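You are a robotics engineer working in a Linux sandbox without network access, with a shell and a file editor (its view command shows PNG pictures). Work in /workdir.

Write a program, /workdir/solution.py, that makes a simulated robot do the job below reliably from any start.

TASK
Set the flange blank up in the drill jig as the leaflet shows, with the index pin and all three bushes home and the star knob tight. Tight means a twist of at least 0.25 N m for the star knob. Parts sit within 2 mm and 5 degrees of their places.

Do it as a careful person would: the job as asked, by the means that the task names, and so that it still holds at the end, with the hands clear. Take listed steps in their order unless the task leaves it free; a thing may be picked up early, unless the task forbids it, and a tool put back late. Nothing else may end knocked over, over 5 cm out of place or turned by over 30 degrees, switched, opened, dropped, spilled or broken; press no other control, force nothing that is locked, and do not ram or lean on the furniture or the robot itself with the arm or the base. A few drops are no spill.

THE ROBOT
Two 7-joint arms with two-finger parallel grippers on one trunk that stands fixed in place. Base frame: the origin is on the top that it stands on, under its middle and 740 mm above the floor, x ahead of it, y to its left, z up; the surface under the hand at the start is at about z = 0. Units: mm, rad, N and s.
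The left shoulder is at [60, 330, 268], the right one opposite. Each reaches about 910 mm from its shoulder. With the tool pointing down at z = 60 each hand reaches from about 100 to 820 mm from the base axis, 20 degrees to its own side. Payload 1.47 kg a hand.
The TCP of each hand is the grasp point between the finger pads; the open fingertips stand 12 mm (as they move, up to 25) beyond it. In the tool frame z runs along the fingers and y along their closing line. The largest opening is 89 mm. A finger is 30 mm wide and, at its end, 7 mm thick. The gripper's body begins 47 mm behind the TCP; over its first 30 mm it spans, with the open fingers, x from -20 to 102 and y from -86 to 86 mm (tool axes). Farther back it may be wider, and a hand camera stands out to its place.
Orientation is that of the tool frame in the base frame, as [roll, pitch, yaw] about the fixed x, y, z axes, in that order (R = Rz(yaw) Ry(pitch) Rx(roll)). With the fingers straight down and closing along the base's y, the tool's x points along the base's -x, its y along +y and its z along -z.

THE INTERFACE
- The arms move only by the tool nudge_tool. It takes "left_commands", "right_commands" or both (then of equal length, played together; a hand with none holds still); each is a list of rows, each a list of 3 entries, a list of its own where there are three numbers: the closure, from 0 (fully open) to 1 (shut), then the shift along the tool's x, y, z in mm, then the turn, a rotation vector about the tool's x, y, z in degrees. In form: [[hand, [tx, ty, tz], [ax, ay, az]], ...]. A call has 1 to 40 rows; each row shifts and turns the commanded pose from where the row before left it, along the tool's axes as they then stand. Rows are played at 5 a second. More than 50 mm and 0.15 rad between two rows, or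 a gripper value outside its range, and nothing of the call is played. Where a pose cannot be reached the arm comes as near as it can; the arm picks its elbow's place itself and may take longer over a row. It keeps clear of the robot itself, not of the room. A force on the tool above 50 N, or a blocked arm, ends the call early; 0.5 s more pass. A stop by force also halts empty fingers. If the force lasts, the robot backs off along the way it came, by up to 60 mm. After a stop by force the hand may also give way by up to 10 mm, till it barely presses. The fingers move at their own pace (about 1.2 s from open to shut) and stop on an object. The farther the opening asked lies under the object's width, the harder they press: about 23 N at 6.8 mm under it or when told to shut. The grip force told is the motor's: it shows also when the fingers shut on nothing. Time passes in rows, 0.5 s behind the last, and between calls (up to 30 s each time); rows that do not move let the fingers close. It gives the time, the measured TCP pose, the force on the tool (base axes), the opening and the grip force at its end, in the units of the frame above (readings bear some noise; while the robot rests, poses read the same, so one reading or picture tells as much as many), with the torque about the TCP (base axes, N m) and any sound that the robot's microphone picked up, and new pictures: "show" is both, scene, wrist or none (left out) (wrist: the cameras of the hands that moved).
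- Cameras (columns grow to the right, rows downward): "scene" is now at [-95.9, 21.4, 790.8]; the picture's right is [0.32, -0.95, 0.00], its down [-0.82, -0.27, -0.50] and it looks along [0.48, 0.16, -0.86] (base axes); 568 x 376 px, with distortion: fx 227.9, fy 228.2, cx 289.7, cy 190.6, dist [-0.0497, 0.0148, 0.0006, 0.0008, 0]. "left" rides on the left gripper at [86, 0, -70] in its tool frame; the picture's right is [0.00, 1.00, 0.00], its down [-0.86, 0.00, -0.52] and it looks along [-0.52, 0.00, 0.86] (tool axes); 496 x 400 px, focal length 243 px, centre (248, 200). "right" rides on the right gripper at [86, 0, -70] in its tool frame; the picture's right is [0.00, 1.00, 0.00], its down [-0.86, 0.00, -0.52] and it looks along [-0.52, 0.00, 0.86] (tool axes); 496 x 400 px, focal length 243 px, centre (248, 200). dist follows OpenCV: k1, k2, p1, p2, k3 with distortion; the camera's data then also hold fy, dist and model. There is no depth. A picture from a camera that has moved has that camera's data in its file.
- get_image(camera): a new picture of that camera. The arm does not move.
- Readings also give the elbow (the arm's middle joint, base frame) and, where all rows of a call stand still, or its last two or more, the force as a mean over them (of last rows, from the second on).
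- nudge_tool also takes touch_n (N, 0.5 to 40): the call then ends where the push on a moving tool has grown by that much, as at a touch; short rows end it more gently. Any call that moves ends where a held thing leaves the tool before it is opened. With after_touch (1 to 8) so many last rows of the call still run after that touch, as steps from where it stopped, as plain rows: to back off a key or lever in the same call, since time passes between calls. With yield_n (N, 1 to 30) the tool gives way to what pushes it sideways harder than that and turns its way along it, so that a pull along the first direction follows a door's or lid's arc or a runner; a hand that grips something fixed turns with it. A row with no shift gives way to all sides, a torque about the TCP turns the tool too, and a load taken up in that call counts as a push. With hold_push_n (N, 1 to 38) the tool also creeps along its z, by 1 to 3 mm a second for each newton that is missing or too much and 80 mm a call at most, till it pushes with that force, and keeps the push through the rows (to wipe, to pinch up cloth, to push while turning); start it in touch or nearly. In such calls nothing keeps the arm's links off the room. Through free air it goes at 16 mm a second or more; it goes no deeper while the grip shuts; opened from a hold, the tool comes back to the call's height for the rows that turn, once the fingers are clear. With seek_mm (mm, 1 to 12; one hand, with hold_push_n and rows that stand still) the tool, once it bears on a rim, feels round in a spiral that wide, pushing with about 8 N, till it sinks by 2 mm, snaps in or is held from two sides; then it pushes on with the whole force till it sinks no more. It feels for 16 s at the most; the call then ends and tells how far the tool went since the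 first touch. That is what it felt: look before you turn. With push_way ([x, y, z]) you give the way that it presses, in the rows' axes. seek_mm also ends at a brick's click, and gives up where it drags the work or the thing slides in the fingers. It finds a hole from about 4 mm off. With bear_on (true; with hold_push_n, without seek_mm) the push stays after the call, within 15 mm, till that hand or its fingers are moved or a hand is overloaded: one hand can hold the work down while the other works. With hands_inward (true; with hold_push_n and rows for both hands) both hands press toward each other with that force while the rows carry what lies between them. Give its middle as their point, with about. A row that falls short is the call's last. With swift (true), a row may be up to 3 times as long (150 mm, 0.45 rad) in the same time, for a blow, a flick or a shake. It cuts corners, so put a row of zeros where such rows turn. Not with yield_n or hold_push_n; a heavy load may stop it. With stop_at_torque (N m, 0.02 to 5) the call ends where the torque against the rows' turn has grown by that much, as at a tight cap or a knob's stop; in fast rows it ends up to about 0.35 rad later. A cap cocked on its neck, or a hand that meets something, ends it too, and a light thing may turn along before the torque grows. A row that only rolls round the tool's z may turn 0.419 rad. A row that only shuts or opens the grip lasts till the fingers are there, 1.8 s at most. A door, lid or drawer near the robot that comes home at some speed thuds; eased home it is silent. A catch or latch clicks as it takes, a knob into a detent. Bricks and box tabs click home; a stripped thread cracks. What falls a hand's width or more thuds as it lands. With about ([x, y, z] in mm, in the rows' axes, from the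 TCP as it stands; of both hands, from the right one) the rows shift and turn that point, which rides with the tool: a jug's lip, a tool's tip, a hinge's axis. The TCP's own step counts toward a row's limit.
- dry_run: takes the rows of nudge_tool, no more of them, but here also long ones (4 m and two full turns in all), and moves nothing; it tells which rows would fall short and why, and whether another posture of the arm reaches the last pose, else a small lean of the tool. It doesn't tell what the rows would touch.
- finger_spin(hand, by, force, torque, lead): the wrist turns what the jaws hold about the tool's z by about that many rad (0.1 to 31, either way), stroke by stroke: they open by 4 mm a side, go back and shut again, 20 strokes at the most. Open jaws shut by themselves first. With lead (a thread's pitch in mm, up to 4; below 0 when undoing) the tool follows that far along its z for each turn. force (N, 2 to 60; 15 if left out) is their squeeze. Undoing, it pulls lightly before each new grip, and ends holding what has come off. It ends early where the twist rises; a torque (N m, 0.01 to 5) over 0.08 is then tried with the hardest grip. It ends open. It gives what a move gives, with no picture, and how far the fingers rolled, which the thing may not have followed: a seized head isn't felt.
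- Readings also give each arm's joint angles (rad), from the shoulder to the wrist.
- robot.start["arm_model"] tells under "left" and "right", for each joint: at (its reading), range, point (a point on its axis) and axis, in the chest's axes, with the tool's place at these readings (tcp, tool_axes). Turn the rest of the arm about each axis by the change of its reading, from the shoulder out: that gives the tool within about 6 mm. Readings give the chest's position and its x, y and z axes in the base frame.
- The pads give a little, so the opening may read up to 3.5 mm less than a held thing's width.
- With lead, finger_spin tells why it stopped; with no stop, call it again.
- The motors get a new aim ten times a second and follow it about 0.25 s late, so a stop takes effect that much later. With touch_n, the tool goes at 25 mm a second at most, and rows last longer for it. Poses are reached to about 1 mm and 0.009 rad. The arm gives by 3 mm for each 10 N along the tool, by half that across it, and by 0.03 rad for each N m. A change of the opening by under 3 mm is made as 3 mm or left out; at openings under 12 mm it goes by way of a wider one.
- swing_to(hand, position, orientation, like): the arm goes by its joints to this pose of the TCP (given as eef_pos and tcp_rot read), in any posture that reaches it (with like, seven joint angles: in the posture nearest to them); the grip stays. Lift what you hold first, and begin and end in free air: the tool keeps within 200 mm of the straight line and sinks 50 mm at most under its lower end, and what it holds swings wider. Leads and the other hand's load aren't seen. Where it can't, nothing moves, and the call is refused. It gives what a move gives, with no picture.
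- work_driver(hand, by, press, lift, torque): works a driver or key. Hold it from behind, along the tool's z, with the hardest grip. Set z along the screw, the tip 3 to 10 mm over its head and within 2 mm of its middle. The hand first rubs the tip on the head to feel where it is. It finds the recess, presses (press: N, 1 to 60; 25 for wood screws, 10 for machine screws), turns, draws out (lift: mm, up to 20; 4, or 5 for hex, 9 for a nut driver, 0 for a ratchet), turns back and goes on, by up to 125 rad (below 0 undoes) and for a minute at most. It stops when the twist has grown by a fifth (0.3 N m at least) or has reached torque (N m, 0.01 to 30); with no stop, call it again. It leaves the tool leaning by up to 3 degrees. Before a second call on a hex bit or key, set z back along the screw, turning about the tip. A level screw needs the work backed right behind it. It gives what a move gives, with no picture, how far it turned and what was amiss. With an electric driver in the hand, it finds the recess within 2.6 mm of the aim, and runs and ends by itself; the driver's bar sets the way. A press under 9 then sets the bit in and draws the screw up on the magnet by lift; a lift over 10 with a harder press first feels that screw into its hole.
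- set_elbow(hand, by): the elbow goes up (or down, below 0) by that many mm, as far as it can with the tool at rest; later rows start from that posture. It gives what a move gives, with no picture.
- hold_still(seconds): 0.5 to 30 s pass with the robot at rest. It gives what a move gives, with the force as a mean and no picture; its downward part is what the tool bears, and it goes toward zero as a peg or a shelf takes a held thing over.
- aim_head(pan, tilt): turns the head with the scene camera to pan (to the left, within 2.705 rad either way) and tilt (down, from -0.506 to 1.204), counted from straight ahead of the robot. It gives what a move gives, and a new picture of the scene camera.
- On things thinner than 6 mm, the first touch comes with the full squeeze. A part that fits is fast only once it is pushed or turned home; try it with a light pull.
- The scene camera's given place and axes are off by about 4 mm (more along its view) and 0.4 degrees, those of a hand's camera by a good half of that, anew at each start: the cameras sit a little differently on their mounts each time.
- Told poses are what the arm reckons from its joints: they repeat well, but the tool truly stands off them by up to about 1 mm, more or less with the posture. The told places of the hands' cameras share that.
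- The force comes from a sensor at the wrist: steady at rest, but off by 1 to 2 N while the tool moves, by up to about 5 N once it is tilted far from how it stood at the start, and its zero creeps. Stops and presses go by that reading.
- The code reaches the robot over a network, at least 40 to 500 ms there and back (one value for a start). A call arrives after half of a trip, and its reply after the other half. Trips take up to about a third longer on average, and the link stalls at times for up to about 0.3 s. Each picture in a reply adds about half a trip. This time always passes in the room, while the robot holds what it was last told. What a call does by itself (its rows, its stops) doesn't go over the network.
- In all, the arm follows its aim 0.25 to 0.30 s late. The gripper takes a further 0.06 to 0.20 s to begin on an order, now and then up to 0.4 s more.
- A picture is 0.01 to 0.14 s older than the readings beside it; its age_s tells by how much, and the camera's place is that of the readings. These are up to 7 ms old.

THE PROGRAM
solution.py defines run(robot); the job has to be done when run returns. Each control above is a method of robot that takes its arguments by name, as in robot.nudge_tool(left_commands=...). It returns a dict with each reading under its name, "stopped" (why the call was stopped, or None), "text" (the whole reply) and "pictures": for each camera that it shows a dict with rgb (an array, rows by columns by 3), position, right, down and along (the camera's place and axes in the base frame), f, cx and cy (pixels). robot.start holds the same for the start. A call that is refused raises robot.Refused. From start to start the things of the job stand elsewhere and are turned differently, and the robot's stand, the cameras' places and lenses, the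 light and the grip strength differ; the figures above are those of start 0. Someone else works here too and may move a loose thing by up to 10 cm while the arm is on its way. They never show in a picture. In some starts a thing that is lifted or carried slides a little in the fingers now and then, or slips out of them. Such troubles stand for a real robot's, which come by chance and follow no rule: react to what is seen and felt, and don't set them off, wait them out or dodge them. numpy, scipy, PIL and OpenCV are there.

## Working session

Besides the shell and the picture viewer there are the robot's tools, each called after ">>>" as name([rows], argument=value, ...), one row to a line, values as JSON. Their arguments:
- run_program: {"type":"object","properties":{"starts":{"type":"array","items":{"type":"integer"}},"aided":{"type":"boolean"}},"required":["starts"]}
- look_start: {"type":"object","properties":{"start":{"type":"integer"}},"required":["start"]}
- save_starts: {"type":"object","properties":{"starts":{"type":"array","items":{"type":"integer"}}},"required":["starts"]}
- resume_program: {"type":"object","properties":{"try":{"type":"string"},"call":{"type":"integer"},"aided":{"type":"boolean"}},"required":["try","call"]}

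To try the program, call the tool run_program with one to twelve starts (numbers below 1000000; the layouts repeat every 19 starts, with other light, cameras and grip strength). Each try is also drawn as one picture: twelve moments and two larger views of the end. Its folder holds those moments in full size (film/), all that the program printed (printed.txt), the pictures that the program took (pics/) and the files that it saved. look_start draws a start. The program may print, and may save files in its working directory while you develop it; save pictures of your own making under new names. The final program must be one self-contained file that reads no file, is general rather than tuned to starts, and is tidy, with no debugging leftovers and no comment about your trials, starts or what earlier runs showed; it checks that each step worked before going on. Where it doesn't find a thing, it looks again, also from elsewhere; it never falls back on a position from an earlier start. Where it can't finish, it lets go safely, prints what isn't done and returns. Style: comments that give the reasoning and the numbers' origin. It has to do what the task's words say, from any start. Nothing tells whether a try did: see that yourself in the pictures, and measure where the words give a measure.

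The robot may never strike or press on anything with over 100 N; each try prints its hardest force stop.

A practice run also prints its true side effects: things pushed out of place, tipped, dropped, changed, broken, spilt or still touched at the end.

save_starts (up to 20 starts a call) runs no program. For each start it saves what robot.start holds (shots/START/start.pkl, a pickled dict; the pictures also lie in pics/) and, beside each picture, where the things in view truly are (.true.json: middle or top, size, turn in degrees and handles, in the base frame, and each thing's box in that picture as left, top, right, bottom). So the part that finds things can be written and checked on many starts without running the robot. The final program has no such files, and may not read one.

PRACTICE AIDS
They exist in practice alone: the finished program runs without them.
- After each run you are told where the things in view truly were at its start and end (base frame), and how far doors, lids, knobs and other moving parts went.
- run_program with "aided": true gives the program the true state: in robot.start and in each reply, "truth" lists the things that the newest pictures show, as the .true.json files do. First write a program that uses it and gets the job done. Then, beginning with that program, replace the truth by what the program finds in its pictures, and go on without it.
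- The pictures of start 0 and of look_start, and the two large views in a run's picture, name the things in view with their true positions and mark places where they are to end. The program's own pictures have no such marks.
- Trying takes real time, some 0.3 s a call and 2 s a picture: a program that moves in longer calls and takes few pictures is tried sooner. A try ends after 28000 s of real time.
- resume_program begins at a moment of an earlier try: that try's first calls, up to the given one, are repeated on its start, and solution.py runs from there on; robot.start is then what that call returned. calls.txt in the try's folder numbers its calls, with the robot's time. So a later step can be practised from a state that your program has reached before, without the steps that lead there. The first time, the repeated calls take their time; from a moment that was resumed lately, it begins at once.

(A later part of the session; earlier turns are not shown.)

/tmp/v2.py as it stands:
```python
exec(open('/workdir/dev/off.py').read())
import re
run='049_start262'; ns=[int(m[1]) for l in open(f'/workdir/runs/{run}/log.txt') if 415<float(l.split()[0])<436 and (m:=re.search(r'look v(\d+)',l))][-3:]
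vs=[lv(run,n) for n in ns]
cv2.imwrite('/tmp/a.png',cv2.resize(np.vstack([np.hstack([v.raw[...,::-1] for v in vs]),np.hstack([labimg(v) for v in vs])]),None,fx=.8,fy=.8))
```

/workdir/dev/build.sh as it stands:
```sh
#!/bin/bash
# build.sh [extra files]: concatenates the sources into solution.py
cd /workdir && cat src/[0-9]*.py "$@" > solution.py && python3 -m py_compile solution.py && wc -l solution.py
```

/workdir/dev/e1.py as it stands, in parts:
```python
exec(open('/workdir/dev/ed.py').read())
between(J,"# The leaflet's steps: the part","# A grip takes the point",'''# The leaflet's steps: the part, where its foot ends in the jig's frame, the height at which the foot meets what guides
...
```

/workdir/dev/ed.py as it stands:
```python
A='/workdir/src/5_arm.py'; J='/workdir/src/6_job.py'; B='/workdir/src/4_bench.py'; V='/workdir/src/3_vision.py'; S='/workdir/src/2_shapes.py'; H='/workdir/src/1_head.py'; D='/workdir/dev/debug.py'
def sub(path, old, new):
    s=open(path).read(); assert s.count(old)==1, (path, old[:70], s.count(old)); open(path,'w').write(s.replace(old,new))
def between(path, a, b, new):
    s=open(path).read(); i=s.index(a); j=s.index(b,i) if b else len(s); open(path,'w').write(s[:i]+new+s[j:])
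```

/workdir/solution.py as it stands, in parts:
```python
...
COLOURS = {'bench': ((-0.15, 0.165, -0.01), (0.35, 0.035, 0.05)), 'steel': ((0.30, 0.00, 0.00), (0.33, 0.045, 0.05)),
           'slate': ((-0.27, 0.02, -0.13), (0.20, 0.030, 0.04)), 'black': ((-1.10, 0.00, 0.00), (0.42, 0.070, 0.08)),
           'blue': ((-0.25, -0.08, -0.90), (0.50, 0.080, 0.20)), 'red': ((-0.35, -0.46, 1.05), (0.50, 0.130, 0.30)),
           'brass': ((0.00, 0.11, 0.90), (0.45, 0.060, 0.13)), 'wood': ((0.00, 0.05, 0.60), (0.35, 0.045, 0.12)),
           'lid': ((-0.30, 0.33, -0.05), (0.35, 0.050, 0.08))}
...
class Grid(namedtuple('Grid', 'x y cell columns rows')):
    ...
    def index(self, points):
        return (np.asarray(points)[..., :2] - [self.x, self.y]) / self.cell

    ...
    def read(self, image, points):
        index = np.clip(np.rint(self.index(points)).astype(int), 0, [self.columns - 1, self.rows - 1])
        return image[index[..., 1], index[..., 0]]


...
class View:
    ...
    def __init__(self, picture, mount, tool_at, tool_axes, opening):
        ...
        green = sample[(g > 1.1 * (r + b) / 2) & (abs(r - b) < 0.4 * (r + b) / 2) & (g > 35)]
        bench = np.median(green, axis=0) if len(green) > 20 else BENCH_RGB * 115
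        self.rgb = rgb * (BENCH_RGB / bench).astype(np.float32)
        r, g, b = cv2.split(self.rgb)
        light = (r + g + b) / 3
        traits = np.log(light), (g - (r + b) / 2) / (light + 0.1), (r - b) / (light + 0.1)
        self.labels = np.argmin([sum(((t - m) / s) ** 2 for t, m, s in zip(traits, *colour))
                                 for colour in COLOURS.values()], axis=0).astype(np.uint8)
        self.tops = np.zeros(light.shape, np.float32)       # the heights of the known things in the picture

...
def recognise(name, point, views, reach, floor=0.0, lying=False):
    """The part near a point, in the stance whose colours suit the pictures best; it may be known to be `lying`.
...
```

View /tmp/a.png

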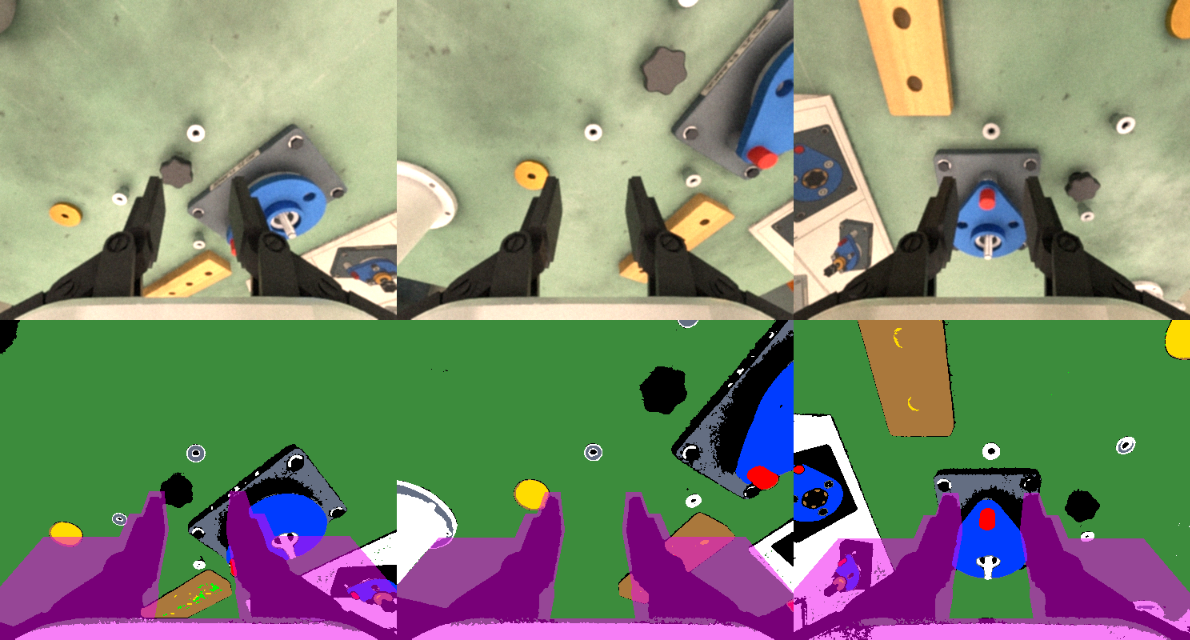

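```bash
cd /workdir; python3 - <<'EOF'
exec(open('/workdir/dev/ed.py').read())
sub(V, """        self.tops = np.zeros(light.shape""", """        self.labels[rgb.min(2) > 220] = list(COLOURS).index('steel')        # near 255 a highlight has lost its colour
        self.tops = np.zeros(light.shape""")
EOF
cat >> /tmp/v2.py <<'EOF'
for v,p in zip(vs,([244,44],[238,-99],[385,-92])):
    s=recognise('drill bush',np.array([*p,12.]),[v],40); print(s.middle,s.tilt,round(s.match,2))
EOF
python3 /tmp/v2.py; dev/build.sh; cp solution.py dev/final_v2.py; cp -r src dev/src_bak8; awk 'length>120' solution.py; tail -12 solution.py
```

```text
[242.6  44.   11.5] 0.0 0.8
[238.  -98.3  11.5] 0.0 0.75
[385.  -92.7  11.5] 0.0 0.68
1628 solution.py
            setbacks[step] += not self.attempt(self.advance, step)
        self.attempt(self.recover)
        for arm in self.arms:
            self.attempt(self.withdraw, arm)


def run(robot):
    job = Job(robot)
    job.work()
    for step in job.todo:
        print(f'Not done: the {step.name} is not fitted.')
    print('The jig is set up and the star knob is tight.' if job.tight else 'Not done: the star knob is not tight.')
```

>>> run_program(starts=[320,321,322,323,324,325,326,327,328,329,330,331])

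```text
start 320: the program ran to its end; ended at 511 s after 219 calls; force stops 0; side effects: none; picture: runs/050_start320/film.png
truly, at the start (base frame, mm): flange blank middle [269.0, 149.0, 15.0], turned -18.0 degrees; jig plate middle [325.0, 365.0, 13.0], turned 128.0 degrees; drill bush middle [170.0, -93.0, 12.0], turned 76.0 degrees; drill bush middle [256.0, -52.0, 12.0], turned 92.0 degrees; drill bush middle [343.0, -99.0, 12.0], turned 123.0 degrees; index pin middle [207.0, -140.0, 22.0], turned 78.0 degrees; clamp washer middle [242.0, 40.0, 5.0], turned 108.0 degrees; star knob middle [469.0, -408.0, 14.0], turned -97.0 degrees; bush block middle [460.0, -220.0, 11.0], turned -90.0 degrees; flange jig leaflet middle [629.0, -73.0, 133.0], turned -97.0 degrees
truly, at the end (base frame, mm): flange blank middle [390.0, 50.0, 41.0], turned -19.0 degrees; jig plate middle [390.0, 33.0, 49.0], turned -90.0 degrees; drill bush middle [357.0, 30.0, 48.0], turned 166.0 degrees; drill bush middle [390.0, 89.0, 48.0], turned 32.0 degrees; drill bush middle [424.0, 30.0, 48.0], turned 169.0 degrees; index pin middle [390.0, -24.0, 44.0], turned 111.0 degrees; clamp washer middle [390.0, 51.0, 67.0], turned 97.0 degrees; star knob middle [390.0, 50.0, 85.0], turned 75.0 degrees
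Setback: the jig plate slipped out of the fingers.
The jig is set up and the star knob is tight.

start 321: the program ran to its end; ended at 737 s after 291 calls; force stops 0; side effects: none; picture: runs/050_start321/film.png
truly, at the start (base frame, mm): flange blank middle [542.0, 573.0, 15.0], turned 64.0 degrees; jig plate middle [353.0, 391.0, 13.0], turned 100.0 degrees; drill bush middle [517.0, 150.0, 12.0], turned -91.0 degrees; drill bush middle [284.0, -116.0, 12.0], turned -174.0 degrees; drill bush middle [560.0, -267.0, 12.0], turned -53.0 degrees; index pin middle [348.0, 30.0, 22.0], turned -42.0 degrees; clamp washer middle [218.0, 32.0, 5.0], turned 18.0 degrees; star knob middle [564.0, -164.0, 14.0], turned -92.0 degrees; flange jig leaflet middle [653.0, 253.0, 133.0], turned -82.0 degrees; bush block middle [460.0, -70.0, 11.0], turned -90.0 degrees
truly, at the end (base frame, mm): jig plate middle [390.0, 184.0, 49.0], turned -90.0 degrees; drill bush middle [356.0, 181.0, 48.0], turned 142.0 degrees; drill bush middle [424.0, 181.0, 48.0], turned 81.0 degrees; drill bush middle [391.0, 239.0, 48.0], turned 114.0 degrees; index pin middle [390.0, 126.0, 44.0], turned -26.0 degrees; clamp washer middle [391.0, 200.0, 66.0], turned 70.0 degrees; star knob middle [390.0, 200.0, 85.0], turned -102.0 degrees
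Setback: the jig plate slipped out of the fingers.
Setback: the clamp washer does not stand as it did.
The jig is set up and the star knob is tight.

start 322: the program ran to its end; ended at 655 s after 286 calls; force stops 0; side effects: none; picture: runs/050_start322/film.png
truly, at the start (base frame, mm): flange blank middle [211.0, 195.0, 15.0], turned 148.0 degrees; jig plate middle [364.0, 441.0, 13.0], turned 97.0 degrees; drill bush middle [518.0, -151.0, 12.0], turned 26.0 degrees; drill bush middle [321.0, -36.0, 12.0], turned 168.0 degrees; drill bush middle [478.0, 10.0, 12.0], turned -134.0 degrees; index pin middle [210.0, -5.0, 22.0], turned -1.0 degrees; clamp washer middle [440.0, 153.0, 5.0], turned 118.0 degrees; star knob middle [200.0, -258.0, 14.0], turned -47.0 degrees; bush block middle [410.0, -170.0, 11.0], turned -90.0 degrees; flange jig leaflet middle [628.0, 103.0, 133.0], turned -92.0 degrees
truly, at the end (base frame, mm): jig plate middle [340.0, 83.0, 49.0], turned -90.0 degrees; drill bush middle [373.0, 81.0, 48.0], turned 116.0 degrees; drill bush middle [306.0, 80.0, 48.0], turned -75.0 degrees; drill bush middle [339.0, 139.0, 48.0], turned 139.0 degrees; index pin middle [340.0, 26.0, 44.0], turned 19.0 degrees; clamp washer middle [340.0, 99.0, 66.0], turned 103.0 degrees; star knob middle [340.0, 100.0, 85.0], turned 19.0 degrees
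Setback: the jig plate does not stand as it did.
Setback: the jig plate slipped out of the fingers.
The jig is set up and the star knob is tight.

start 323: the program ran to its end; ended at 532 s after 238 calls; force stops 0; side effects: none; picture: runs/050_start323/film.png
truly, at the start (base frame, mm): flange blank middle [253.0, 158.0, 15.0], turned -47.0 degrees; jig plate middle [443.0, 390.0, 13.0], turned -25.0 degrees; drill bush middle [584.0, -144.0, 12.0], turned 88.0 degrees; drill bush middle [495.0, -13.0, 10.0], turned 91.0 degrees; drill bush middle [200.0, -3.0, 12.0], turned -114.0 degrees; index pin middle [498.0, 77.0, 22.0], turned 100.0 degrees; clamp washer middle [480.0, 189.0, 5.0], turned 124.0 degrees; star knob middle [250.0, -93.0, 14.0], turned 124.0 degrees; flange jig leaflet middle [668.0, 189.0, 133.0], turned -87.0 degrees; bush block middle [441.0, -77.0, 11.0], turned -88.0 degrees
truly, at the end (base frame, mm): jig plate middle [390.0, 133.0, 49.0], turned -90.0 degrees; drill bush middle [390.0, 189.0, 48.0], turned -167.0 degrees; drill bush middle [356.0, 130.0, 48.0], turned 83.0 degrees; drill bush middle [424.0, 130.0, 48.0], turned 112.0 degrees; index pin middle [390.0, 76.0, 44.0], turned 83.0 degrees; clamp washer middle [390.0, 149.0, 66.0], turned 146.0 degrees; star knob middle [390.0, 150.0, 85.0], turned 110.0 degrees
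The jig is set up and the star knob is tight.

start 324: the program ran to its end; ended at 1051 s after 561 calls; force stops 0; side effects: none; picture: runs/050_start324/film.png
truly, at the start (base frame, mm): flange blank middle [208.0, 255.0, 15.0], turned 5.0 degrees; jig plate middle [363.0, 263.0, 13.0], turned -92.0 degrees; drill bush middle [150.0, -119.0, 12.0], turned -6.0 degrees; drill bush middle [462.0, 166.0, 12.0], turned 35.0 degrees; drill bush middle [272.0, -169.0, 12.0], turned 178.0 degrees; index pin middle [464.0, 6.0, 22.0], turned -34.0 degrees; clamp washer middle [179.0, 38.0, 5.0], turned 96.0 degrees; star knob middle [520.0, -222.0, 14.0], turned -19.0 degrees; bush block middle [410.0, -170.0, 11.0], turned -90.0 degrees; flange jig leaflet middle [627.0, 102.0, 133.0], turned -91.0 degrees
truly, at the end (base frame, mm): jig plate middle [340.0, 83.0, 49.0], turned -89.0 degrees; drill bush middle [373.0, 81.0, 48.0], turned -140.0 degrees; drill bush middle [339.0, 139.0, 48.0], turned 25.0 degrees; drill bush middle [306.0, 80.0, 48.0], turned 83.0 degrees; index pin middle [340.0, 26.0, 44.0], turned -43.0 degrees; clamp washer middle [341.0, 100.0, 66.0], turned 126.0 degrees; star knob middle [340.0, 100.0, 85.0], turned -43.0 degrees
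Setback: the drill bush slipped out of the fingers.
Setback: the drill bush is not home.
Setback: the drill bush slipped out of the fingers.
Setback: the drill bush slipped out of the fingers.
Setback: the drill bush slipped out of the fingers.
Setback: the drill bush does not stand as it did.
Setback: the drill bush slipped out of the fingers.
The jig is set up and the star knob is tight.

start 325: the program ran to its end; ended at 621 s after 266 calls; force stops 0; side effects: none; picture: runs/050_start325/film.png
truly, at the start (base frame, mm): flange blank middle [483.0, 303.0, 15.0], turned 93.0 degrees; jig plate middle [439.0, 103.0, 13.0], turned -79.0 degrees; drill bush middle [598.0, -333.0, 12.0], turned -132.0 degrees; drill bush middle [466.0, -160.0, 12.0], turned 113.0 degrees; drill bush middle [471.0, -110.0, 12.0], turned 54.0 degrees; index pin middle [213.0, -402.0, 22.0], turned -141.0 degrees; clamp washer middle [330.0, -323.0, 5.0], turned 155.0 degrees; star knob middle [247.0, -145.0, 14.0], turned -83.0 degrees; flange jig leaflet middle [653.0, -16.0, 133.0], turned -94.0 degrees; bush block middle [460.0, -320.0, 11.0], turned -90.0 degrees
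truly, at the end (base frame, mm): flange blank middle [390.0, -50.0, 41.0], turned 52.0 degrees; jig plate middle [390.0, -66.0, 49.0], turned -90.0 degrees; drill bush middle [424.0, -70.0, 48.0], turned 33.0 degrees; drill bush middle [391.0, -11.0, 48.0], turned -171.0 degrees; drill bush middle [356.0, -69.0, 48.0], turned -7.0 degrees; index pin middle [390.0, -124.0, 44.0], turned -84.0 degrees; clamp washer middle [391.0, -50.0, 66.0], turned -160.0 degrees; star knob middle [390.0, -50.0, 85.0], turned -117.0 degrees
Setback: the drill bush does not stand as it did.
The jig is set up and the star knob is tight.

start 326: the program ran to its end; ended at 528 s after 234 calls; force stops 0; side effects: none; picture: runs/050_start326/film.png
truly, at the start (base frame, mm): flange blank middle [244.0, 172.0, 15.0], turned 121.0 degrees; jig plate middle [392.0, 365.0, 13.0], turned 111.0 degrees; drill bush middle [311.0, -47.0, 12.0], turned -56.0 degrees; drill bush middle [285.0, -109.0, 12.0], turned 124.0 degrees; drill bush middle [479.0, 44.0, 12.0], turned 148.0 degrees; index pin middle [414.0, -83.0, 22.0], turned -179.0 degrees; clamp washer middle [260.0, -168.0, 5.0], turned -107.0 degrees; star knob middle [561.0, -253.0, 14.0], turned 21.0 degrees; bush block middle [460.0, -220.0, 11.0], turned -90.0 degrees; flange jig leaflet middle [670.0, 52.0, 133.0], turned -92.0 degrees
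truly, at the end (base frame, mm): flange blank middle [390.0, 50.0, 41.0], turned 144.0 degrees; jig plate middle [390.0, 34.0, 49.0], turned -90.0 degrees; drill bush middle [356.0, 31.0, 48.0], turned 140.0 degrees; drill bush middle [389.0, 89.0, 48.0], turned -123.0 degrees; index pin middle [390.0, -24.0, 44.0], turned -177.0 degrees; clamp washer middle [390.0, 50.0, 66.0], turned -91.0 degrees; star knob middle [390.0, 50.0, 85.0], turned -169.0 degrees
Setback: the flange blank does not stand as it did.
The jig is set up and the star knob is tight.

start 327: the program ran to its end; ended at 559 s after 248 calls; force stops 0; side effects: none; picture: runs/050_start327/film.png
truly, at the start (base frame, mm): flange blank middle [228.0, 294.0, 15.0], turned -88.0 degrees; jig plate middle [292.0, 522.0, 13.0], turned -155.0 degrees; drill bush middle [131.0, 110.0, 12.0], turned -163.0 degrees; drill bush middle [432.0, 152.0, 12.0], turned 168.0 degrees; drill bush middle [429.0, -233.0, 12.0], turned 74.0 degrees; index pin middle [171.0, -103.0, 22.0], turned 2.0 degrees; clamp washer middle [417.0, 44.0, 5.0], turned -12.0 degrees; star knob middle [112.0, -18.0, 14.0], turned -62.0 degrees; bush block middle [360.0, -120.0, 11.0], turned -90.0 degrees; flange jig leaflet middle [576.0, 130.0, 133.0], turned -89.0 degrees; sealed tin middle [600.0, -380.0, 35.0], turned -102.0 degrees
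truly, at the end (base frame, mm): jig plate middle [290.0, 133.0, 49.0], turned -90.0 degrees; drill bush middle [256.0, 130.0, 48.0], turned -13.0 degrees; drill bush middle [324.0, 131.0, 48.0], turned -41.0 degrees; drill bush middle [290.0, 189.0, 48.0], turned -166.0 degrees; index pin middle [290.0, 76.0, 44.0], turned 34.0 degrees; clamp washer middle [291.0, 150.0, 66.0], turned -11.0 degrees; star knob middle [290.0, 150.0, 85.0], turned -21.0 degrees; chip brush middle [588.0, 625.0, 6.0], turned -72.0 degrees
Setback: the jig plate slipped out of the fingers.
The jig is set up and the star knob is tight.

start 328: the program ran to its end; ended at 551 s after 217 calls; force stops 0; side effects: none; picture: runs/050_start328/film.png
truly, at the start (base frame, mm): flange blank middle [192.0, 288.0, 15.0], turned -46.0 degrees; jig plate middle [465.0, 530.0, 13.0], turned 118.0 degrees; drill bush middle [308.0, -43.0, 12.0], turned 53.0 degrees; drill bush middle [257.0, 2.0, 12.0], turned 23.0 degrees; clamp washer middle [305.0, 65.0, 5.0], turned -24.0 degrees; star knob middle [319.0, -210.0, 14.0], turned 12.0 degrees; bush block middle [410.0, -70.0, 11.0], turned -90.0 degrees; flange jig leaflet middle [593.0, 130.0, 133.0], turned -98.0 degrees
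truly, at the end (base frame, mm): jig plate middle [340.0, 184.0, 49.0], turned -90.0 degrees; drill bush middle [340.0, 239.0, 48.0], turned -52.0 degrees; drill bush middle [306.0, 181.0, 48.0], turned 22.0 degrees; drill bush middle [374.0, 181.0, 48.0], turned -52.0 degrees; index pin middle [340.0, 126.0, 44.0], turned 119.0 degrees; clamp washer middle [340.0, 200.0, 66.0], turned -8.0 degrees; star knob middle [340.0, 200.0, 85.0], turned 141.0 degrees
The jig is set up and the star knob is tight.

start 329: the program ran to its end; ended at 581 s after 218 calls; force stops 0; side effects: none; picture: runs/050_start329/film.png
truly, at the start (base frame, mm): flange blank middle [212.0, 231.0, 15.0], turned 19.0 degrees; jig plate middle [409.0, 77.0, 13.0], turned -34.0 degrees; drill bush middle [489.0, -70.0, 12.0], turned -23.0 degrees; drill bush middle [276.0, -173.0, 12.0], turned 51.0 degrees; drill bush middle [531.0, -198.0, 12.0], turned -104.0 degrees; index pin middle [364.0, -203.0, 22.0], turned 67.0 degrees; clamp washer middle [243.0, 29.0, 5.0], turned -45.0 degrees; star knob middle [133.0, -236.0, 14.0], turned 169.0 degrees; bush block middle [460.0, -320.0, 11.0], turned -90.0 degrees; flange jig leaflet middle [669.0, -17.0, 133.0], turned -87.0 degrees
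truly, at the end (base frame, mm): flange blank middle [390.0, -50.0, 41.0], turned 14.0 degrees; jig plate middle [390.0, -66.0, 49.0], turned -90.0 degrees; drill bush middle [423.0, -69.0, 48.0], turned 127.0 degrees; drill bush middle [356.0, -69.0, 48.0], turned 171.0 degrees; index pin middle [390.0, -124.0, 44.0], turned 83.0 degrees; clamp washer middle [390.0, -49.0, 66.0], turned -75.0 degrees; star knob middle [390.0, -50.0, 85.0], turned -117.0 degrees
The jig is set up and the star knob is tight.

start 330: the program ran to its end; ended at 589 s after 223 calls; force stops 0; side effects: none; picture: runs/050_start330/film.png
truly, at the start (base frame, mm): flange blank middle [195.0, 187.0, 15.0], turned -134.0 degrees; jig plate middle [403.0, 257.0, 13.0], turned 70.0 degrees; drill bush middle [501.0, -159.0, 12.0], turned -74.0 degrees; drill bush middle [471.0, -308.0, 12.0], turned 58.0 degrees; drill bush middle [279.0, -174.0, 12.0], turned -176.0 degrees; index pin middle [334.0, -79.0, 22.0], turned 155.0 degrees; clamp washer middle [445.0, 52.0, 5.0], turned 26.0 degrees; star knob middle [237.0, -109.0, 14.0], turned -10.0 degrees; bush block middle [410.0, -220.0, 11.0], turned -90.0 degrees; flange jig leaflet middle [611.0, 113.0, 133.0], turned -89.0 degrees; sealed tin middle [650.0, -480.0, 35.0], turned -102.0 degrees
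truly, at the end (base frame, mm): jig plate middle [340.0, 34.0, 49.0], turned -91.0 degrees; drill bush middle [374.0, 30.0, 48.0], turned 1.0 degrees; drill bush middle [341.0, 89.0, 48.0], turned 147.0 degrees; drill bush middle [306.0, 31.0, 48.0], turned 124.0 degrees; index pin middle [340.0, -24.0, 44.0], turned 155.0 degrees; clamp washer middle [340.0, 49.0, 66.0], turned 21.0 degrees; star knob middle [340.0, 50.0, 85.0], turned 30.0 degrees
The jig is set up and the star knob is tight.

start 331: the program ran to its end; ended at 933 s after 438 calls; force stops 0; side effects: none; picture: runs/050_start331/film.png
truly, at the start (base frame, mm): flange blank middle [437.0, 318.0, 15.0], turned 34.0 degrees; jig plate middle [261.0, 502.0, 13.0], turned 178.0 degrees; drill bush middle [418.0, 142.0, 12.0], turned -143.0 degrees; index pin middle [498.0, 162.0, 22.0], turned -46.0 degrees; clamp washer middle [332.0, -159.0, 5.0], turned 99.0 degrees; star knob middle [288.0, -76.0, 14.0], turned 153.0 degrees; flange jig leaflet middle [629.0, 200.0, 133.0], turned -90.0 degrees; bush block middle [410.0, -70.0, 11.0], turned -90.0 degrees; chip brush middle [638.0, 675.0, 6.0], turned -72.0 degrees
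truly, at the end (base frame, mm): flange blank middle [340.0, 200.0, 41.0], turned 0.0 degrees; jig plate middle [340.0, 184.0, 49.0], turned -90.0 degrees; drill bush middle [374.0, 181.0, 48.0], turned -128.0 degrees; drill bush middle [340.0, 239.0, 48.0], turned 126.0 degrees; drill bush middle [306.0, 181.0, 48.0], turned 102.0 degrees; index pin middle [340.0, 126.0, 44.0], turned -85.0 degrees; star knob middle [340.0, 200.0, 85.0], turned -99.0 degrees
Setback: the index pin slipped out of the fingers.
Setback: the index pin slipped out of the fingers.
Setback: the index pin slipped out of the fingers.
Setback: the index pin is not where it was.
Setback: the index pin slipped out of the fingers.
The jig is set up and the star knob is tight.
```

```bash
cd /workdir; cat dev/ends.py; python3 dev/ends.py 050; cmp solution.py dev/final_v2.py && echo same
```

```text
"""ends.py PREFIX: montage of the last hand-camera picture of each try, and the end of its film."""
import sys,glob,cv2,numpy as np,os
tiles=[]
for r in sorted(glob.glob('/workdir/runs/'+sys.argv[1]+'*')):
    p=sorted(glob.glob(r+'/pics/*_left.png')+glob.glob(r+'/pics/*_right.png'))[-1]
    im=cv2.imread(p)[110:330,138:358]; im=cv2.resize(im,(320,320),interpolation=cv2.INTER_CUBIC)
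    im=(255*(im/255.)**.75).astype(np.uint8)
    cv2.putText(im,os.path.basename(r)[4:],(4,16),0,.55,(0,255,255),2); tiles.append(im)
while len(tiles)%4: tiles.append(0*tiles[0])
cv2.imwrite('/tmp/ends.png',np.vstack([np.hstack(tiles[i:i+4]) for i in range(0,len(tiles),4)]))
same
```

View /tmp/ends.png

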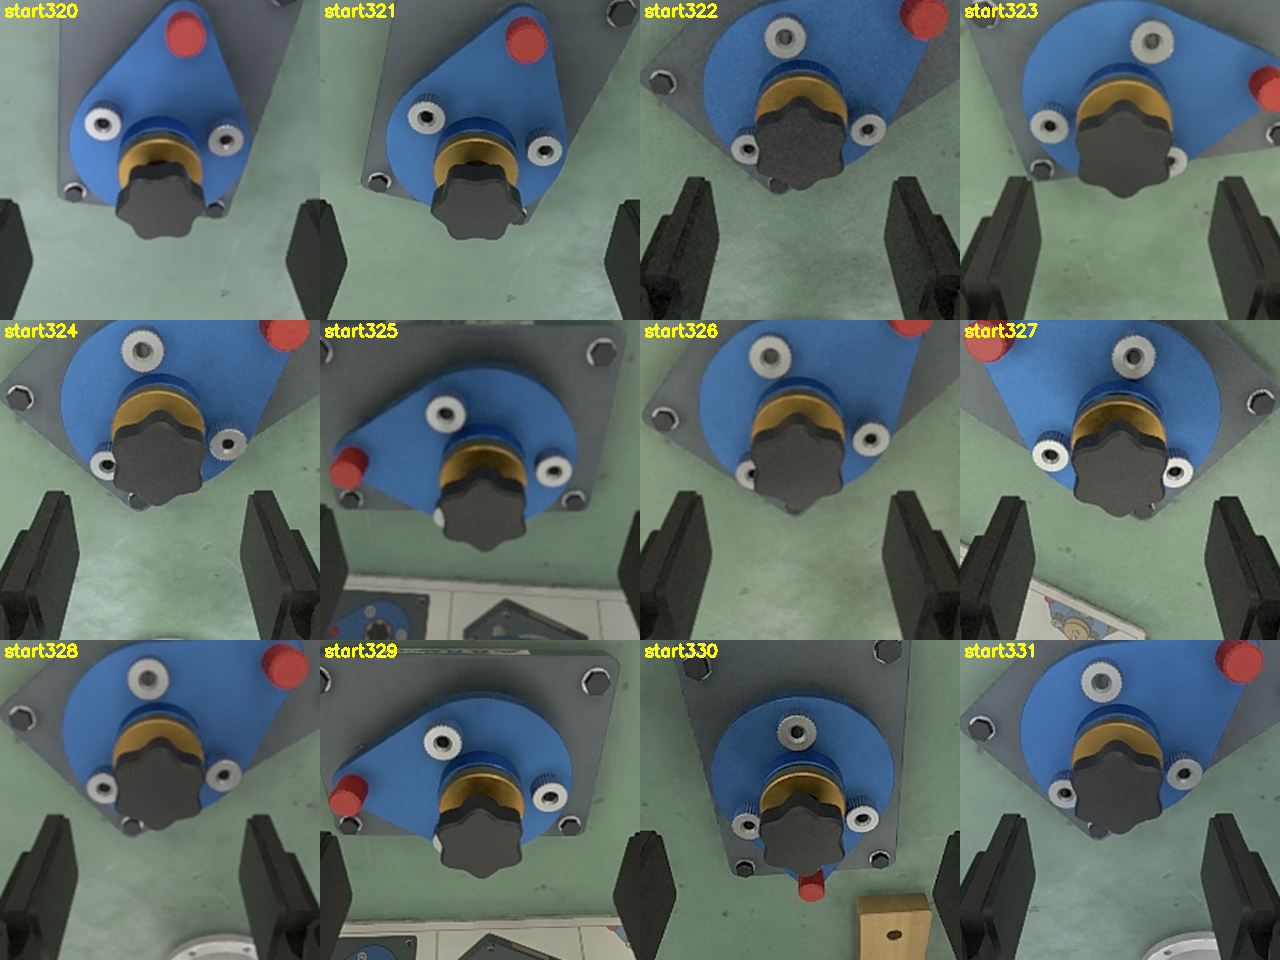

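>>> run_program(starts=[332,333,334,335,336,337,338,339,340,341,342,343])

```text
start 332: the program ran to its end; ended at 530 s after 237 calls; force stops 0; side effects: none; picture: runs/051_start332/film.png
truly, at the start (base frame, mm): flange blank middle [118.0, 189.0, 15.0], turned 175.0 degrees; jig plate middle [378.0, 471.0, 13.0], turned -43.0 degrees; drill bush middle [271.0, 21.0, 12.0], turned 178.0 degrees; drill bush middle [525.0, -173.0, 12.0], turned 110.0 degrees; index pin middle [296.0, -189.0, 22.0], turned 157.0 degrees; clamp washer middle [395.0, 67.0, 5.0], turned 50.0 degrees; star knob middle [253.0, -37.0, 14.0], turned 142.0 degrees; bush block middle [360.0, -120.0, 11.0], turned -90.0 degrees; flange jig leaflet middle [569.0, 126.0, 133.0], turned -90.0 degrees
truly, at the end (base frame, mm): jig plate middle [290.0, 133.0, 49.0], turned -90.0 degrees; drill bush middle [323.0, 130.0, 48.0], turned -121.0 degrees; drill bush middle [256.0, 130.0, 48.0], turned -144.0 degrees; drill bush middle [289.0, 189.0, 48.0], turned -144.0 degrees; index pin middle [290.0, 76.0, 44.0], turned -176.0 degrees; clamp washer middle [291.0, 150.0, 66.0], turned 51.0 degrees; star knob middle [290.0, 150.0, 85.0], turned -18.0 degrees; chip brush middle [588.0, 625.0, 6.0], turned -72.0 degrees
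Setback: the flange blank slipped out of the fingers.
The jig is set up and the star knob is tight.

start 333: the program ran to its end; ended at 596 s after 219 calls; force stops 0; side effects: none; picture: runs/051_start333/film.png
truly, at the start (base frame, mm): flange blank middle [131.0, 95.0, 15.0], turned -140.0 degrees; jig plate middle [229.0, 407.0, 13.0], turned 120.0 degrees; drill bush middle [379.0, 57.0, 12.0], turned -128.0 degrees; drill bush middle [266.0, -205.0, 12.0], turned -52.0 degrees; drill bush middle [292.0, -61.0, 12.0], turned -47.0 degrees; index pin middle [285.0, -162.0, 22.0], turned 60.0 degrees; clamp washer middle [368.0, 234.0, 5.0], turned 152.0 degrees; star knob middle [90.0, -204.0, 14.0], turned 147.0 degrees; flange jig leaflet middle [581.0, 41.0, 133.0], turned -89.0 degrees; bush block middle [360.0, -170.0, 11.0], turned -90.0 degrees
truly, at the end (base frame, mm): jig plate middle [290.0, 84.0, 49.0], turned -90.0 degrees; drill bush middle [256.0, 81.0, 48.0], turned 82.0 degrees; drill bush middle [290.0, 139.0, 48.0], turned -52.0 degrees; drill bush middle [324.0, 81.0, 48.0], turned 133.0 degrees; index pin middle [290.0, 26.0, 44.0], turned 73.0 degrees; clamp washer middle [291.0, 100.0, 67.0], turned 122.0 degrees; star knob middle [290.0, 100.0, 85.0], turned -91.0 degrees; chip brush middle [588.0, 575.0, 6.0], turned -72.0 degrees
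The jig is set up and the star knob is tight.

start 334: the program ran to its end; ended at 690 s after 308 calls; force stops 0; side effects: none; picture: runs/051_start334/film.png
truly, at the start (base frame, mm): flange blank middle [274.0, 479.0, 15.0], turned -41.0 degrees; jig plate middle [433.0, 437.0, 13.0], turned -90.0 degrees; drill bush middle [494.0, -90.0, 12.0], turned -36.0 degrees; drill bush middle [482.0, 108.0, 12.0], turned 27.0 degrees; index pin middle [270.0, 1.0, 31.0], turned 145.0 degrees; clamp washer middle [267.0, 10.0, 5.0], turned -71.0 degrees; star knob middle [247.0, 281.0, 14.0], turned -111.0 degrees; bush block middle [410.0, -70.0, 11.0], turned -90.0 degrees; flange jig leaflet middle [622.0, 210.0, 133.0], turned -91.0 degrees
truly, at the end (base frame, mm): jig plate middle [340.0, 184.0, 49.0], turned -90.0 degrees; drill bush middle [340.0, 239.0, 48.0], turned 69.0 degrees; drill bush middle [374.0, 181.0, 48.0], turned 177.0 degrees; drill bush middle [306.0, 181.0, 48.0], turned -81.0 degrees; index pin middle [340.0, 126.0, 44.0], turned 142.0 degrees; clamp washer middle [341.0, 201.0, 66.0], turned -41.0 degrees; star knob middle [340.0, 200.0, 85.0], turned 173.0 degrees
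Setback: the index pin was not found.
Setback: the drill bush does not stand as it did.
The jig is set up and the star knob is tight.

start 335: the program ran to its end; ended at 513 s after 230 calls; force stops 0; side effects: none; picture: runs/051_start335/film.png
truly, at the start (base frame, mm): flange blank middle [298.0, 191.0, 15.0], turned 10.0 degrees; jig plate middle [456.0, 239.0, 13.0], turned 90.0 degrees; drill bush middle [311.0, -136.0, 12.0], turned 9.0 degrees; drill bush middle [479.0, -408.0, 12.0], turned 73.0 degrees; drill bush middle [373.0, -193.0, 12.0], turned 151.0 degrees; index pin middle [325.0, -237.0, 22.0], turned -147.0 degrees; clamp washer middle [290.0, -27.0, 5.0], turned -37.0 degrees; star knob middle [484.0, -42.0, 14.0], turned -162.0 degrees; flange jig leaflet middle [679.0, 50.0, 133.0], turned -90.0 degrees; bush block middle [460.0, -220.0, 11.0], turned -90.0 degrees
truly, at the end (base frame, mm): flange blank middle [390.0, 50.0, 41.0], turned -6.0 degrees; jig plate middle [390.0, 34.0, 49.0], turned -90.0 degrees; drill bush middle [389.0, 89.0, 48.0], turned 99.0 degrees; drill bush middle [356.0, 31.0, 48.0], turned -75.0 degrees; index pin middle [390.0, -24.0, 44.0], turned -131.0 degrees; clamp washer middle [390.0, 50.0, 66.0], turned -37.0 degrees; star knob middle [390.0, 50.0, 85.0], turned -170.0 degrees
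Setback: the jig plate slipped out of the fingers.
The jig is set up and the star knob is tight.

start 336: the program ran to its end; ended at 486 s after 217 calls; force stops 0; side effects: none; picture: runs/051_start336/film.png
truly, at the start (base frame, mm): flange blank middle [256.0, 339.0, 15.0], turned 97.0 degrees; jig plate middle [457.0, 280.0, 13.0], turned 117.0 degrees; drill bush middle [549.0, 129.0, 12.0], turned -56.0 degrees; drill bush middle [254.0, 71.0, 12.0], turned -101.0 degrees; drill bush middle [350.0, -231.0, 12.0], turned 155.0 degrees; index pin middle [174.0, -35.0, 22.0], turned 19.0 degrees; clamp washer middle [197.0, -336.0, 5.0], turned 108.0 degrees; star knob middle [633.0, -273.0, 14.0], turned 22.0 degrees; bush block middle [460.0, -220.0, 11.0], turned -90.0 degrees; flange jig leaflet middle [682.0, 25.0, 133.0], turned -91.0 degrees
truly, at the end (base frame, mm): flange blank middle [390.0, 50.0, 41.0], turned 59.0 degrees; jig plate middle [390.0, 33.0, 49.0], turned -89.0 degrees; drill bush middle [389.0, 89.0, 48.0], turned -159.0 degrees; drill bush middle [356.0, 30.0, 48.0], turned -9.0 degrees; drill bush middle [424.0, 31.0, 48.0], turned 141.0 degrees; index pin middle [390.0, -24.0, 44.0], turned 49.0 degrees; clamp washer middle [390.0, 50.0, 66.0], turned 141.0 degrees; star knob middle [390.0, 50.0, 85.0], turned -169.0 degrees
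The jig is set up and the star knob is tight.

start 337: the program ran to its end; ended at 542 s after 222 calls; force stops 0; side effects: none; picture: runs/051_start337/film.png
truly, at the start (base frame, mm): flange blank middle [191.0, 328.0, 15.0], turned -95.0 degrees; jig plate middle [440.0, 420.0, 13.0], turned -117.0 degrees; drill bush middle [654.0, -295.0, 12.0], turned -53.0 degrees; drill bush middle [331.0, 144.0, 12.0], turned -101.0 degrees; drill bush middle [179.0, -65.0, 12.0], turned -84.0 degrees; index pin middle [588.0, -378.0, 22.0], turned -120.0 degrees; clamp washer middle [343.0, -233.0, 5.0], turned 92.0 degrees; star knob middle [484.0, 45.0, 14.0], turned -12.0 degrees; flange jig leaflet middle [664.0, 42.0, 133.0], turned -91.0 degrees; bush block middle [460.0, -220.0, 11.0], turned -90.0 degrees
truly, at the end (base frame, mm): flange blank middle [390.0, 50.0, 41.0], turned -157.0 degrees; jig plate middle [390.0, 33.0, 49.0], turned -90.0 degrees; drill bush middle [356.0, 30.0, 48.0], turned -173.0 degrees; drill bush middle [390.0, 89.0, 48.0], turned -115.0 degrees; drill bush middle [423.0, 30.0, 48.0], turned -174.0 degrees; index pin middle [390.0, -24.0, 44.0], turned -65.0 degrees; clamp washer middle [390.0, 50.0, 66.0], turned 123.0 degrees; star knob middle [390.0, 50.0, 85.0], turned -51.0 degrees
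The jig is set up and the star knob is tight.

start 338: the program ran to its end; ended at 509 s after 205 calls; force stops 0; side effects: none; picture: runs/051_start338/film.png
truly, at the start (base frame, mm): flange blank middle [262.0, 220.0, 15.0], turned 22.0 degrees; jig plate middle [452.0, 268.0, 13.0], turned -50.0 degrees; drill bush middle [238.0, -99.0, 12.0], turned 74.0 degrees; drill bush middle [244.0, 44.0, 12.0], turned -62.0 degrees; drill bush middle [385.0, -92.0, 12.0], turned -30.0 degrees; index pin middle [475.0, -29.0, 22.0], turned 71.0 degrees; clamp washer middle [201.0, -202.0, 5.0], turned -19.0 degrees; star knob middle [264.0, -11.0, 14.0], turned -160.0 degrees; flange jig leaflet middle [660.0, 81.0, 133.0], turned -91.0 degrees; bush block middle [460.0, -220.0, 11.0], turned -90.0 degrees
truly, at the end (base frame, mm): flange blank middle [390.0, 50.0, 41.0], turned 12.0 degrees; jig plate middle [390.0, 34.0, 49.0], turned -90.0 degrees; drill bush middle [424.0, 31.0, 48.0], turned 162.0 degrees; drill bush middle [390.0, 89.0, 48.0], turned 129.0 degrees; index pin middle [390.0, -24.0, 44.0], turned 75.0 degrees; star knob middle [390.0, 50.0, 85.0], turned -107.0 degrees
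The jig is set up and the star knob is tight.

start 339: the program ran to its end; ended at 501 s after 224 calls; force stops 0; side effects: none; picture: runs/051_start339/film.png
truly, at the start (base frame, mm): flange blank middle [269.0, 149.0, 15.0], turned -18.0 degrees; jig plate middle [325.0, 365.0, 13.0], turned 128.0 degrees; drill bush middle [256.0, -52.0, 12.0], turned 92.0 degrees; drill bush middle [343.0, -99.0, 12.0], turned 123.0 degrees; index pin middle [207.0, -140.0, 22.0], turned 78.0 degrees; clamp washer middle [242.0, 40.0, 5.0], turned 108.0 degrees; star knob middle [469.0, -408.0, 14.0], turned -97.0 degrees; bush block middle [460.0, -220.0, 11.0], turned -90.0 degrees; flange jig leaflet middle [629.0, -73.0, 133.0], turned -97.0 degrees
truly, at the end (base frame, mm): flange blank middle [390.0, 50.0, 41.0], turned -20.0 degrees; jig plate middle [390.0, 33.0, 49.0], turned -90.0 degrees; drill bush middle [389.0, 89.0, 48.0], turned -147.0 degrees; index pin middle [390.0, -24.0, 44.0], turned 129.0 degrees; star knob middle [390.0, 50.0, 85.0], turned -108.0 degrees
Setback: the star knob does not stand as it did.
The jig is set up and the star knob is tight.

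start 340: the program ran to its end; ended at 1720 s after 736 calls; force stops 0; side effects: none; picture: runs/051_start340/film.png
truly, at the start (base frame, mm): flange blank middle [542.0, 573.0, 15.0], turned 64.0 degrees; jig plate middle [353.0, 391.0, 13.0], turned 100.0 degrees; drill bush middle [517.0, 150.0, 12.0], turned -91.0 degrees; drill bush middle [284.0, -116.0, 12.0], turned -174.0 degrees; drill bush middle [560.0, -267.0, 12.0], turned -53.0 degrees; index pin middle [348.0, 30.0, 22.0], turned -42.0 degrees; clamp washer middle [218.0, 32.0, 5.0], turned 18.0 degrees; star knob middle [564.0, -164.0, 14.0], turned -92.0 degrees; bush block middle [460.0, -70.0, 11.0], turned -90.0 degrees; flange jig leaflet middle [653.0, 253.0, 133.0], turned -82.0 degrees
truly, at the end (base frame, mm): flange blank middle [390.0, 200.0, 41.0], turned 19.0 degrees; jig plate middle [390.0, 183.0, 49.0], turned -90.0 degrees; drill bush middle [622.0, 27.0, 10.0], turned -169.0 degrees; drill bush middle [423.0, 180.0, 48.0], turned 82.0 degrees; drill bush middle [390.0, 239.0, 48.0], turned 113.0 degrees; index pin middle [390.0, 126.0, 44.0], turned -26.0 degrees; clamp washer middle [218.0, 32.0, 5.0], turned 18.0 degrees; star knob middle [564.0, -164.0, 14.0], turned -92.0 degrees
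Setback: the jig plate slipped out of the fingers.
Setback: the jig plate slipped out of the fingers.
Setback: the drill bush slipped out of the fingers.
Setback: no hand can get at the drill bush.
Setback: the drill bush was not found.
Setback: the drill bush was not found.
Setback: the drill bush was not found.
Setback: no hand can get at the drill bush.
Setback: no hand can get at the drill bush.
Setback: the drill bush was not found.
Setback: the drill bush was not found.
Setback: the drill bush was not found.
Setback: the drill bush was not found.
Setback: the drill bush was not found.
Setback: the drill bush was not found.
Setback: the drill bush was not found.
Setback: the drill bush was not found.
Setback: the drill bush was not found.
Setback: the drill bush was not found.
Setback: no hand can get at the drill bush.
Setback: the drill bush was not found.
Setback: the drill bush was not found.
Not done: the drill bush is not fitted.
Not done: the clamp washer is not fitted.
Not done: the star knob is not fitted.
Not done: the star knob is not tight.

start 341: the program ran to its end; ended at 611 s after 251 calls; force stops 0; side effects: none; picture: runs/051_start341/film.png
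truly, at the start (base frame, mm): flange blank middle [211.0, 195.0, 15.0], turned 148.0 degrees; jig plate middle [364.0, 441.0, 13.0], turned 97.0 degrees; drill bush middle [518.0, -151.0, 12.0], turned 26.0 degrees; drill bush middle [321.0, -36.0, 12.0], turned 168.0 degrees; drill bush middle [478.0, 10.0, 12.0], turned -134.0 degrees; index pin middle [210.0, -5.0, 22.0], turned -1.0 degrees; clamp washer middle [440.0, 153.0, 5.0], turned 118.0 degrees; star knob middle [200.0, -258.0, 14.0], turned -47.0 degrees; bush block middle [410.0, -170.0, 11.0], turned -90.0 degrees; flange jig leaflet middle [628.0, 103.0, 133.0], turned -92.0 degrees
truly, at the end (base frame, mm): jig plate middle [340.0, 83.0, 49.0], turned -90.0 degrees; drill bush middle [374.0, 81.0, 48.0], turned 115.0 degrees; drill bush middle [306.0, 80.0, 48.0], turned 108.0 degrees; drill bush middle [340.0, 139.0, 48.0], turned 123.0 degrees; index pin middle [340.0, 26.0, 44.0], turned 16.0 degrees; clamp washer middle [341.0, 100.0, 67.0], turned 120.0 degrees; star knob middle [340.0, 100.0, 85.0], turned 21.0 degrees
Setback: the flange blank slipped out of the fingers.
The jig is set up and the star knob is tight.

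start 342: the program ran to its end; ended at 565 s after 242 calls; force stops 0; side effects: none; picture: runs/051_start342/film.png
truly, at the start (base frame, mm): flange blank middle [253.0, 158.0, 15.0], turned -47.0 degrees; jig plate middle [443.0, 390.0, 13.0], turned -25.0 degrees; drill bush middle [584.0, -144.0, 12.0], turned 88.0 degrees; drill bush middle [495.0, -13.0, 10.0], turned 91.0 degrees; drill bush middle [200.0, -3.0, 12.0], turned -114.0 degrees; index pin middle [498.0, 77.0, 22.0], turned 100.0 degrees; clamp washer middle [480.0, 189.0, 5.0], turned 124.0 degrees; star knob middle [250.0, -93.0, 14.0], turned 124.0 degrees; bush block middle [441.0, -77.0, 11.0], turned -88.0 degrees; flange jig leaflet middle [668.0, 189.0, 133.0], turned -87.0 degrees
truly, at the end (base frame, mm): jig plate middle [390.0, 133.0, 49.0], turned -90.0 degrees; drill bush middle [389.0, 189.0, 48.0], turned -167.0 degrees; drill bush middle [356.0, 130.0, 48.0], turned 136.0 degrees; drill bush middle [424.0, 131.0, 48.0], turned 112.0 degrees; index pin middle [390.0, 76.0, 44.0], turned 87.0 degrees; clamp washer middle [390.0, 149.0, 67.0], turned 147.0 degrees; star knob middle [390.0, 150.0, 85.0], turned 174.0 degrees
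The jig is set up and the star knob is tight.

start 343: the program ran to its end; ended at 730 s after 253 calls; force stops 0; side effects: none; picture: runs/051_start343/film.png
truly, at the start (base frame, mm): flange blank middle [208.0, 255.0, 15.0], turned 5.0 degrees; jig plate middle [363.0, 263.0, 13.0], turned -92.0 degrees; drill bush middle [150.0, -119.0, 12.0], turned -6.0 degrees; drill bush middle [462.0, 166.0, 12.0], turned 35.0 degrees; drill bush middle [272.0, -169.0, 12.0], turned 178.0 degrees; index pin middle [464.0, 6.0, 22.0], turned -34.0 degrees; clamp washer middle [179.0, 38.0, 5.0], turned 96.0 degrees; star knob middle [520.0, -222.0, 14.0], turned -19.0 degrees; flange jig leaflet middle [627.0, 102.0, 133.0], turned -91.0 degrees; bush block middle [410.0, -170.0, 11.0], turned -90.0 degrees
truly, at the end (base frame, mm): jig plate middle [340.0, 83.0, 49.0], turned -90.0 degrees; drill bush middle [374.0, 81.0, 48.0], turned -140.0 degrees; drill bush middle [306.0, 80.0, 48.0], turned 50.0 degrees; drill bush middle [340.0, 139.0, 48.0], turned -94.0 degrees; index pin middle [340.0, 26.0, 44.0], turned -46.0 degrees; clamp washer middle [341.0, 100.0, 66.0], turned 126.0 degrees; star knob middle [340.0, 100.0, 85.0], turned -47.0 degrees
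Setback: the jig plate slipped out of the fingers.
Setback: the star knob is not tight: it still turns.
The jig is set up and the star knob is tight.
```

```bash
cd /workdir; python3 dev/ends.py 051; ls runs/051_start340 runs/051_start340/film; ls runs/051_start340/pics | wc -l; grep -c . runs/051_start340/calls.txt; awk '{print $4}' runs/051_start340/calls.txt | uniq -c | awk '{s+=$1; if ($2=="dry_run" && $1>2) print s, $0}' | head
```

```text
runs/051_start340:
calls.txt
film
film.png
pics
printed.txt
solution.py

runs/051_start340/film:
00_0s.png
01_55s.png
02_91s.png
03_153s.png
04_252s.png
05_398s.png
06_559s.png
07_767s.png
08_951s.png
09_1179s.png
10_1394s.png
11_1720s.png
534
736
```

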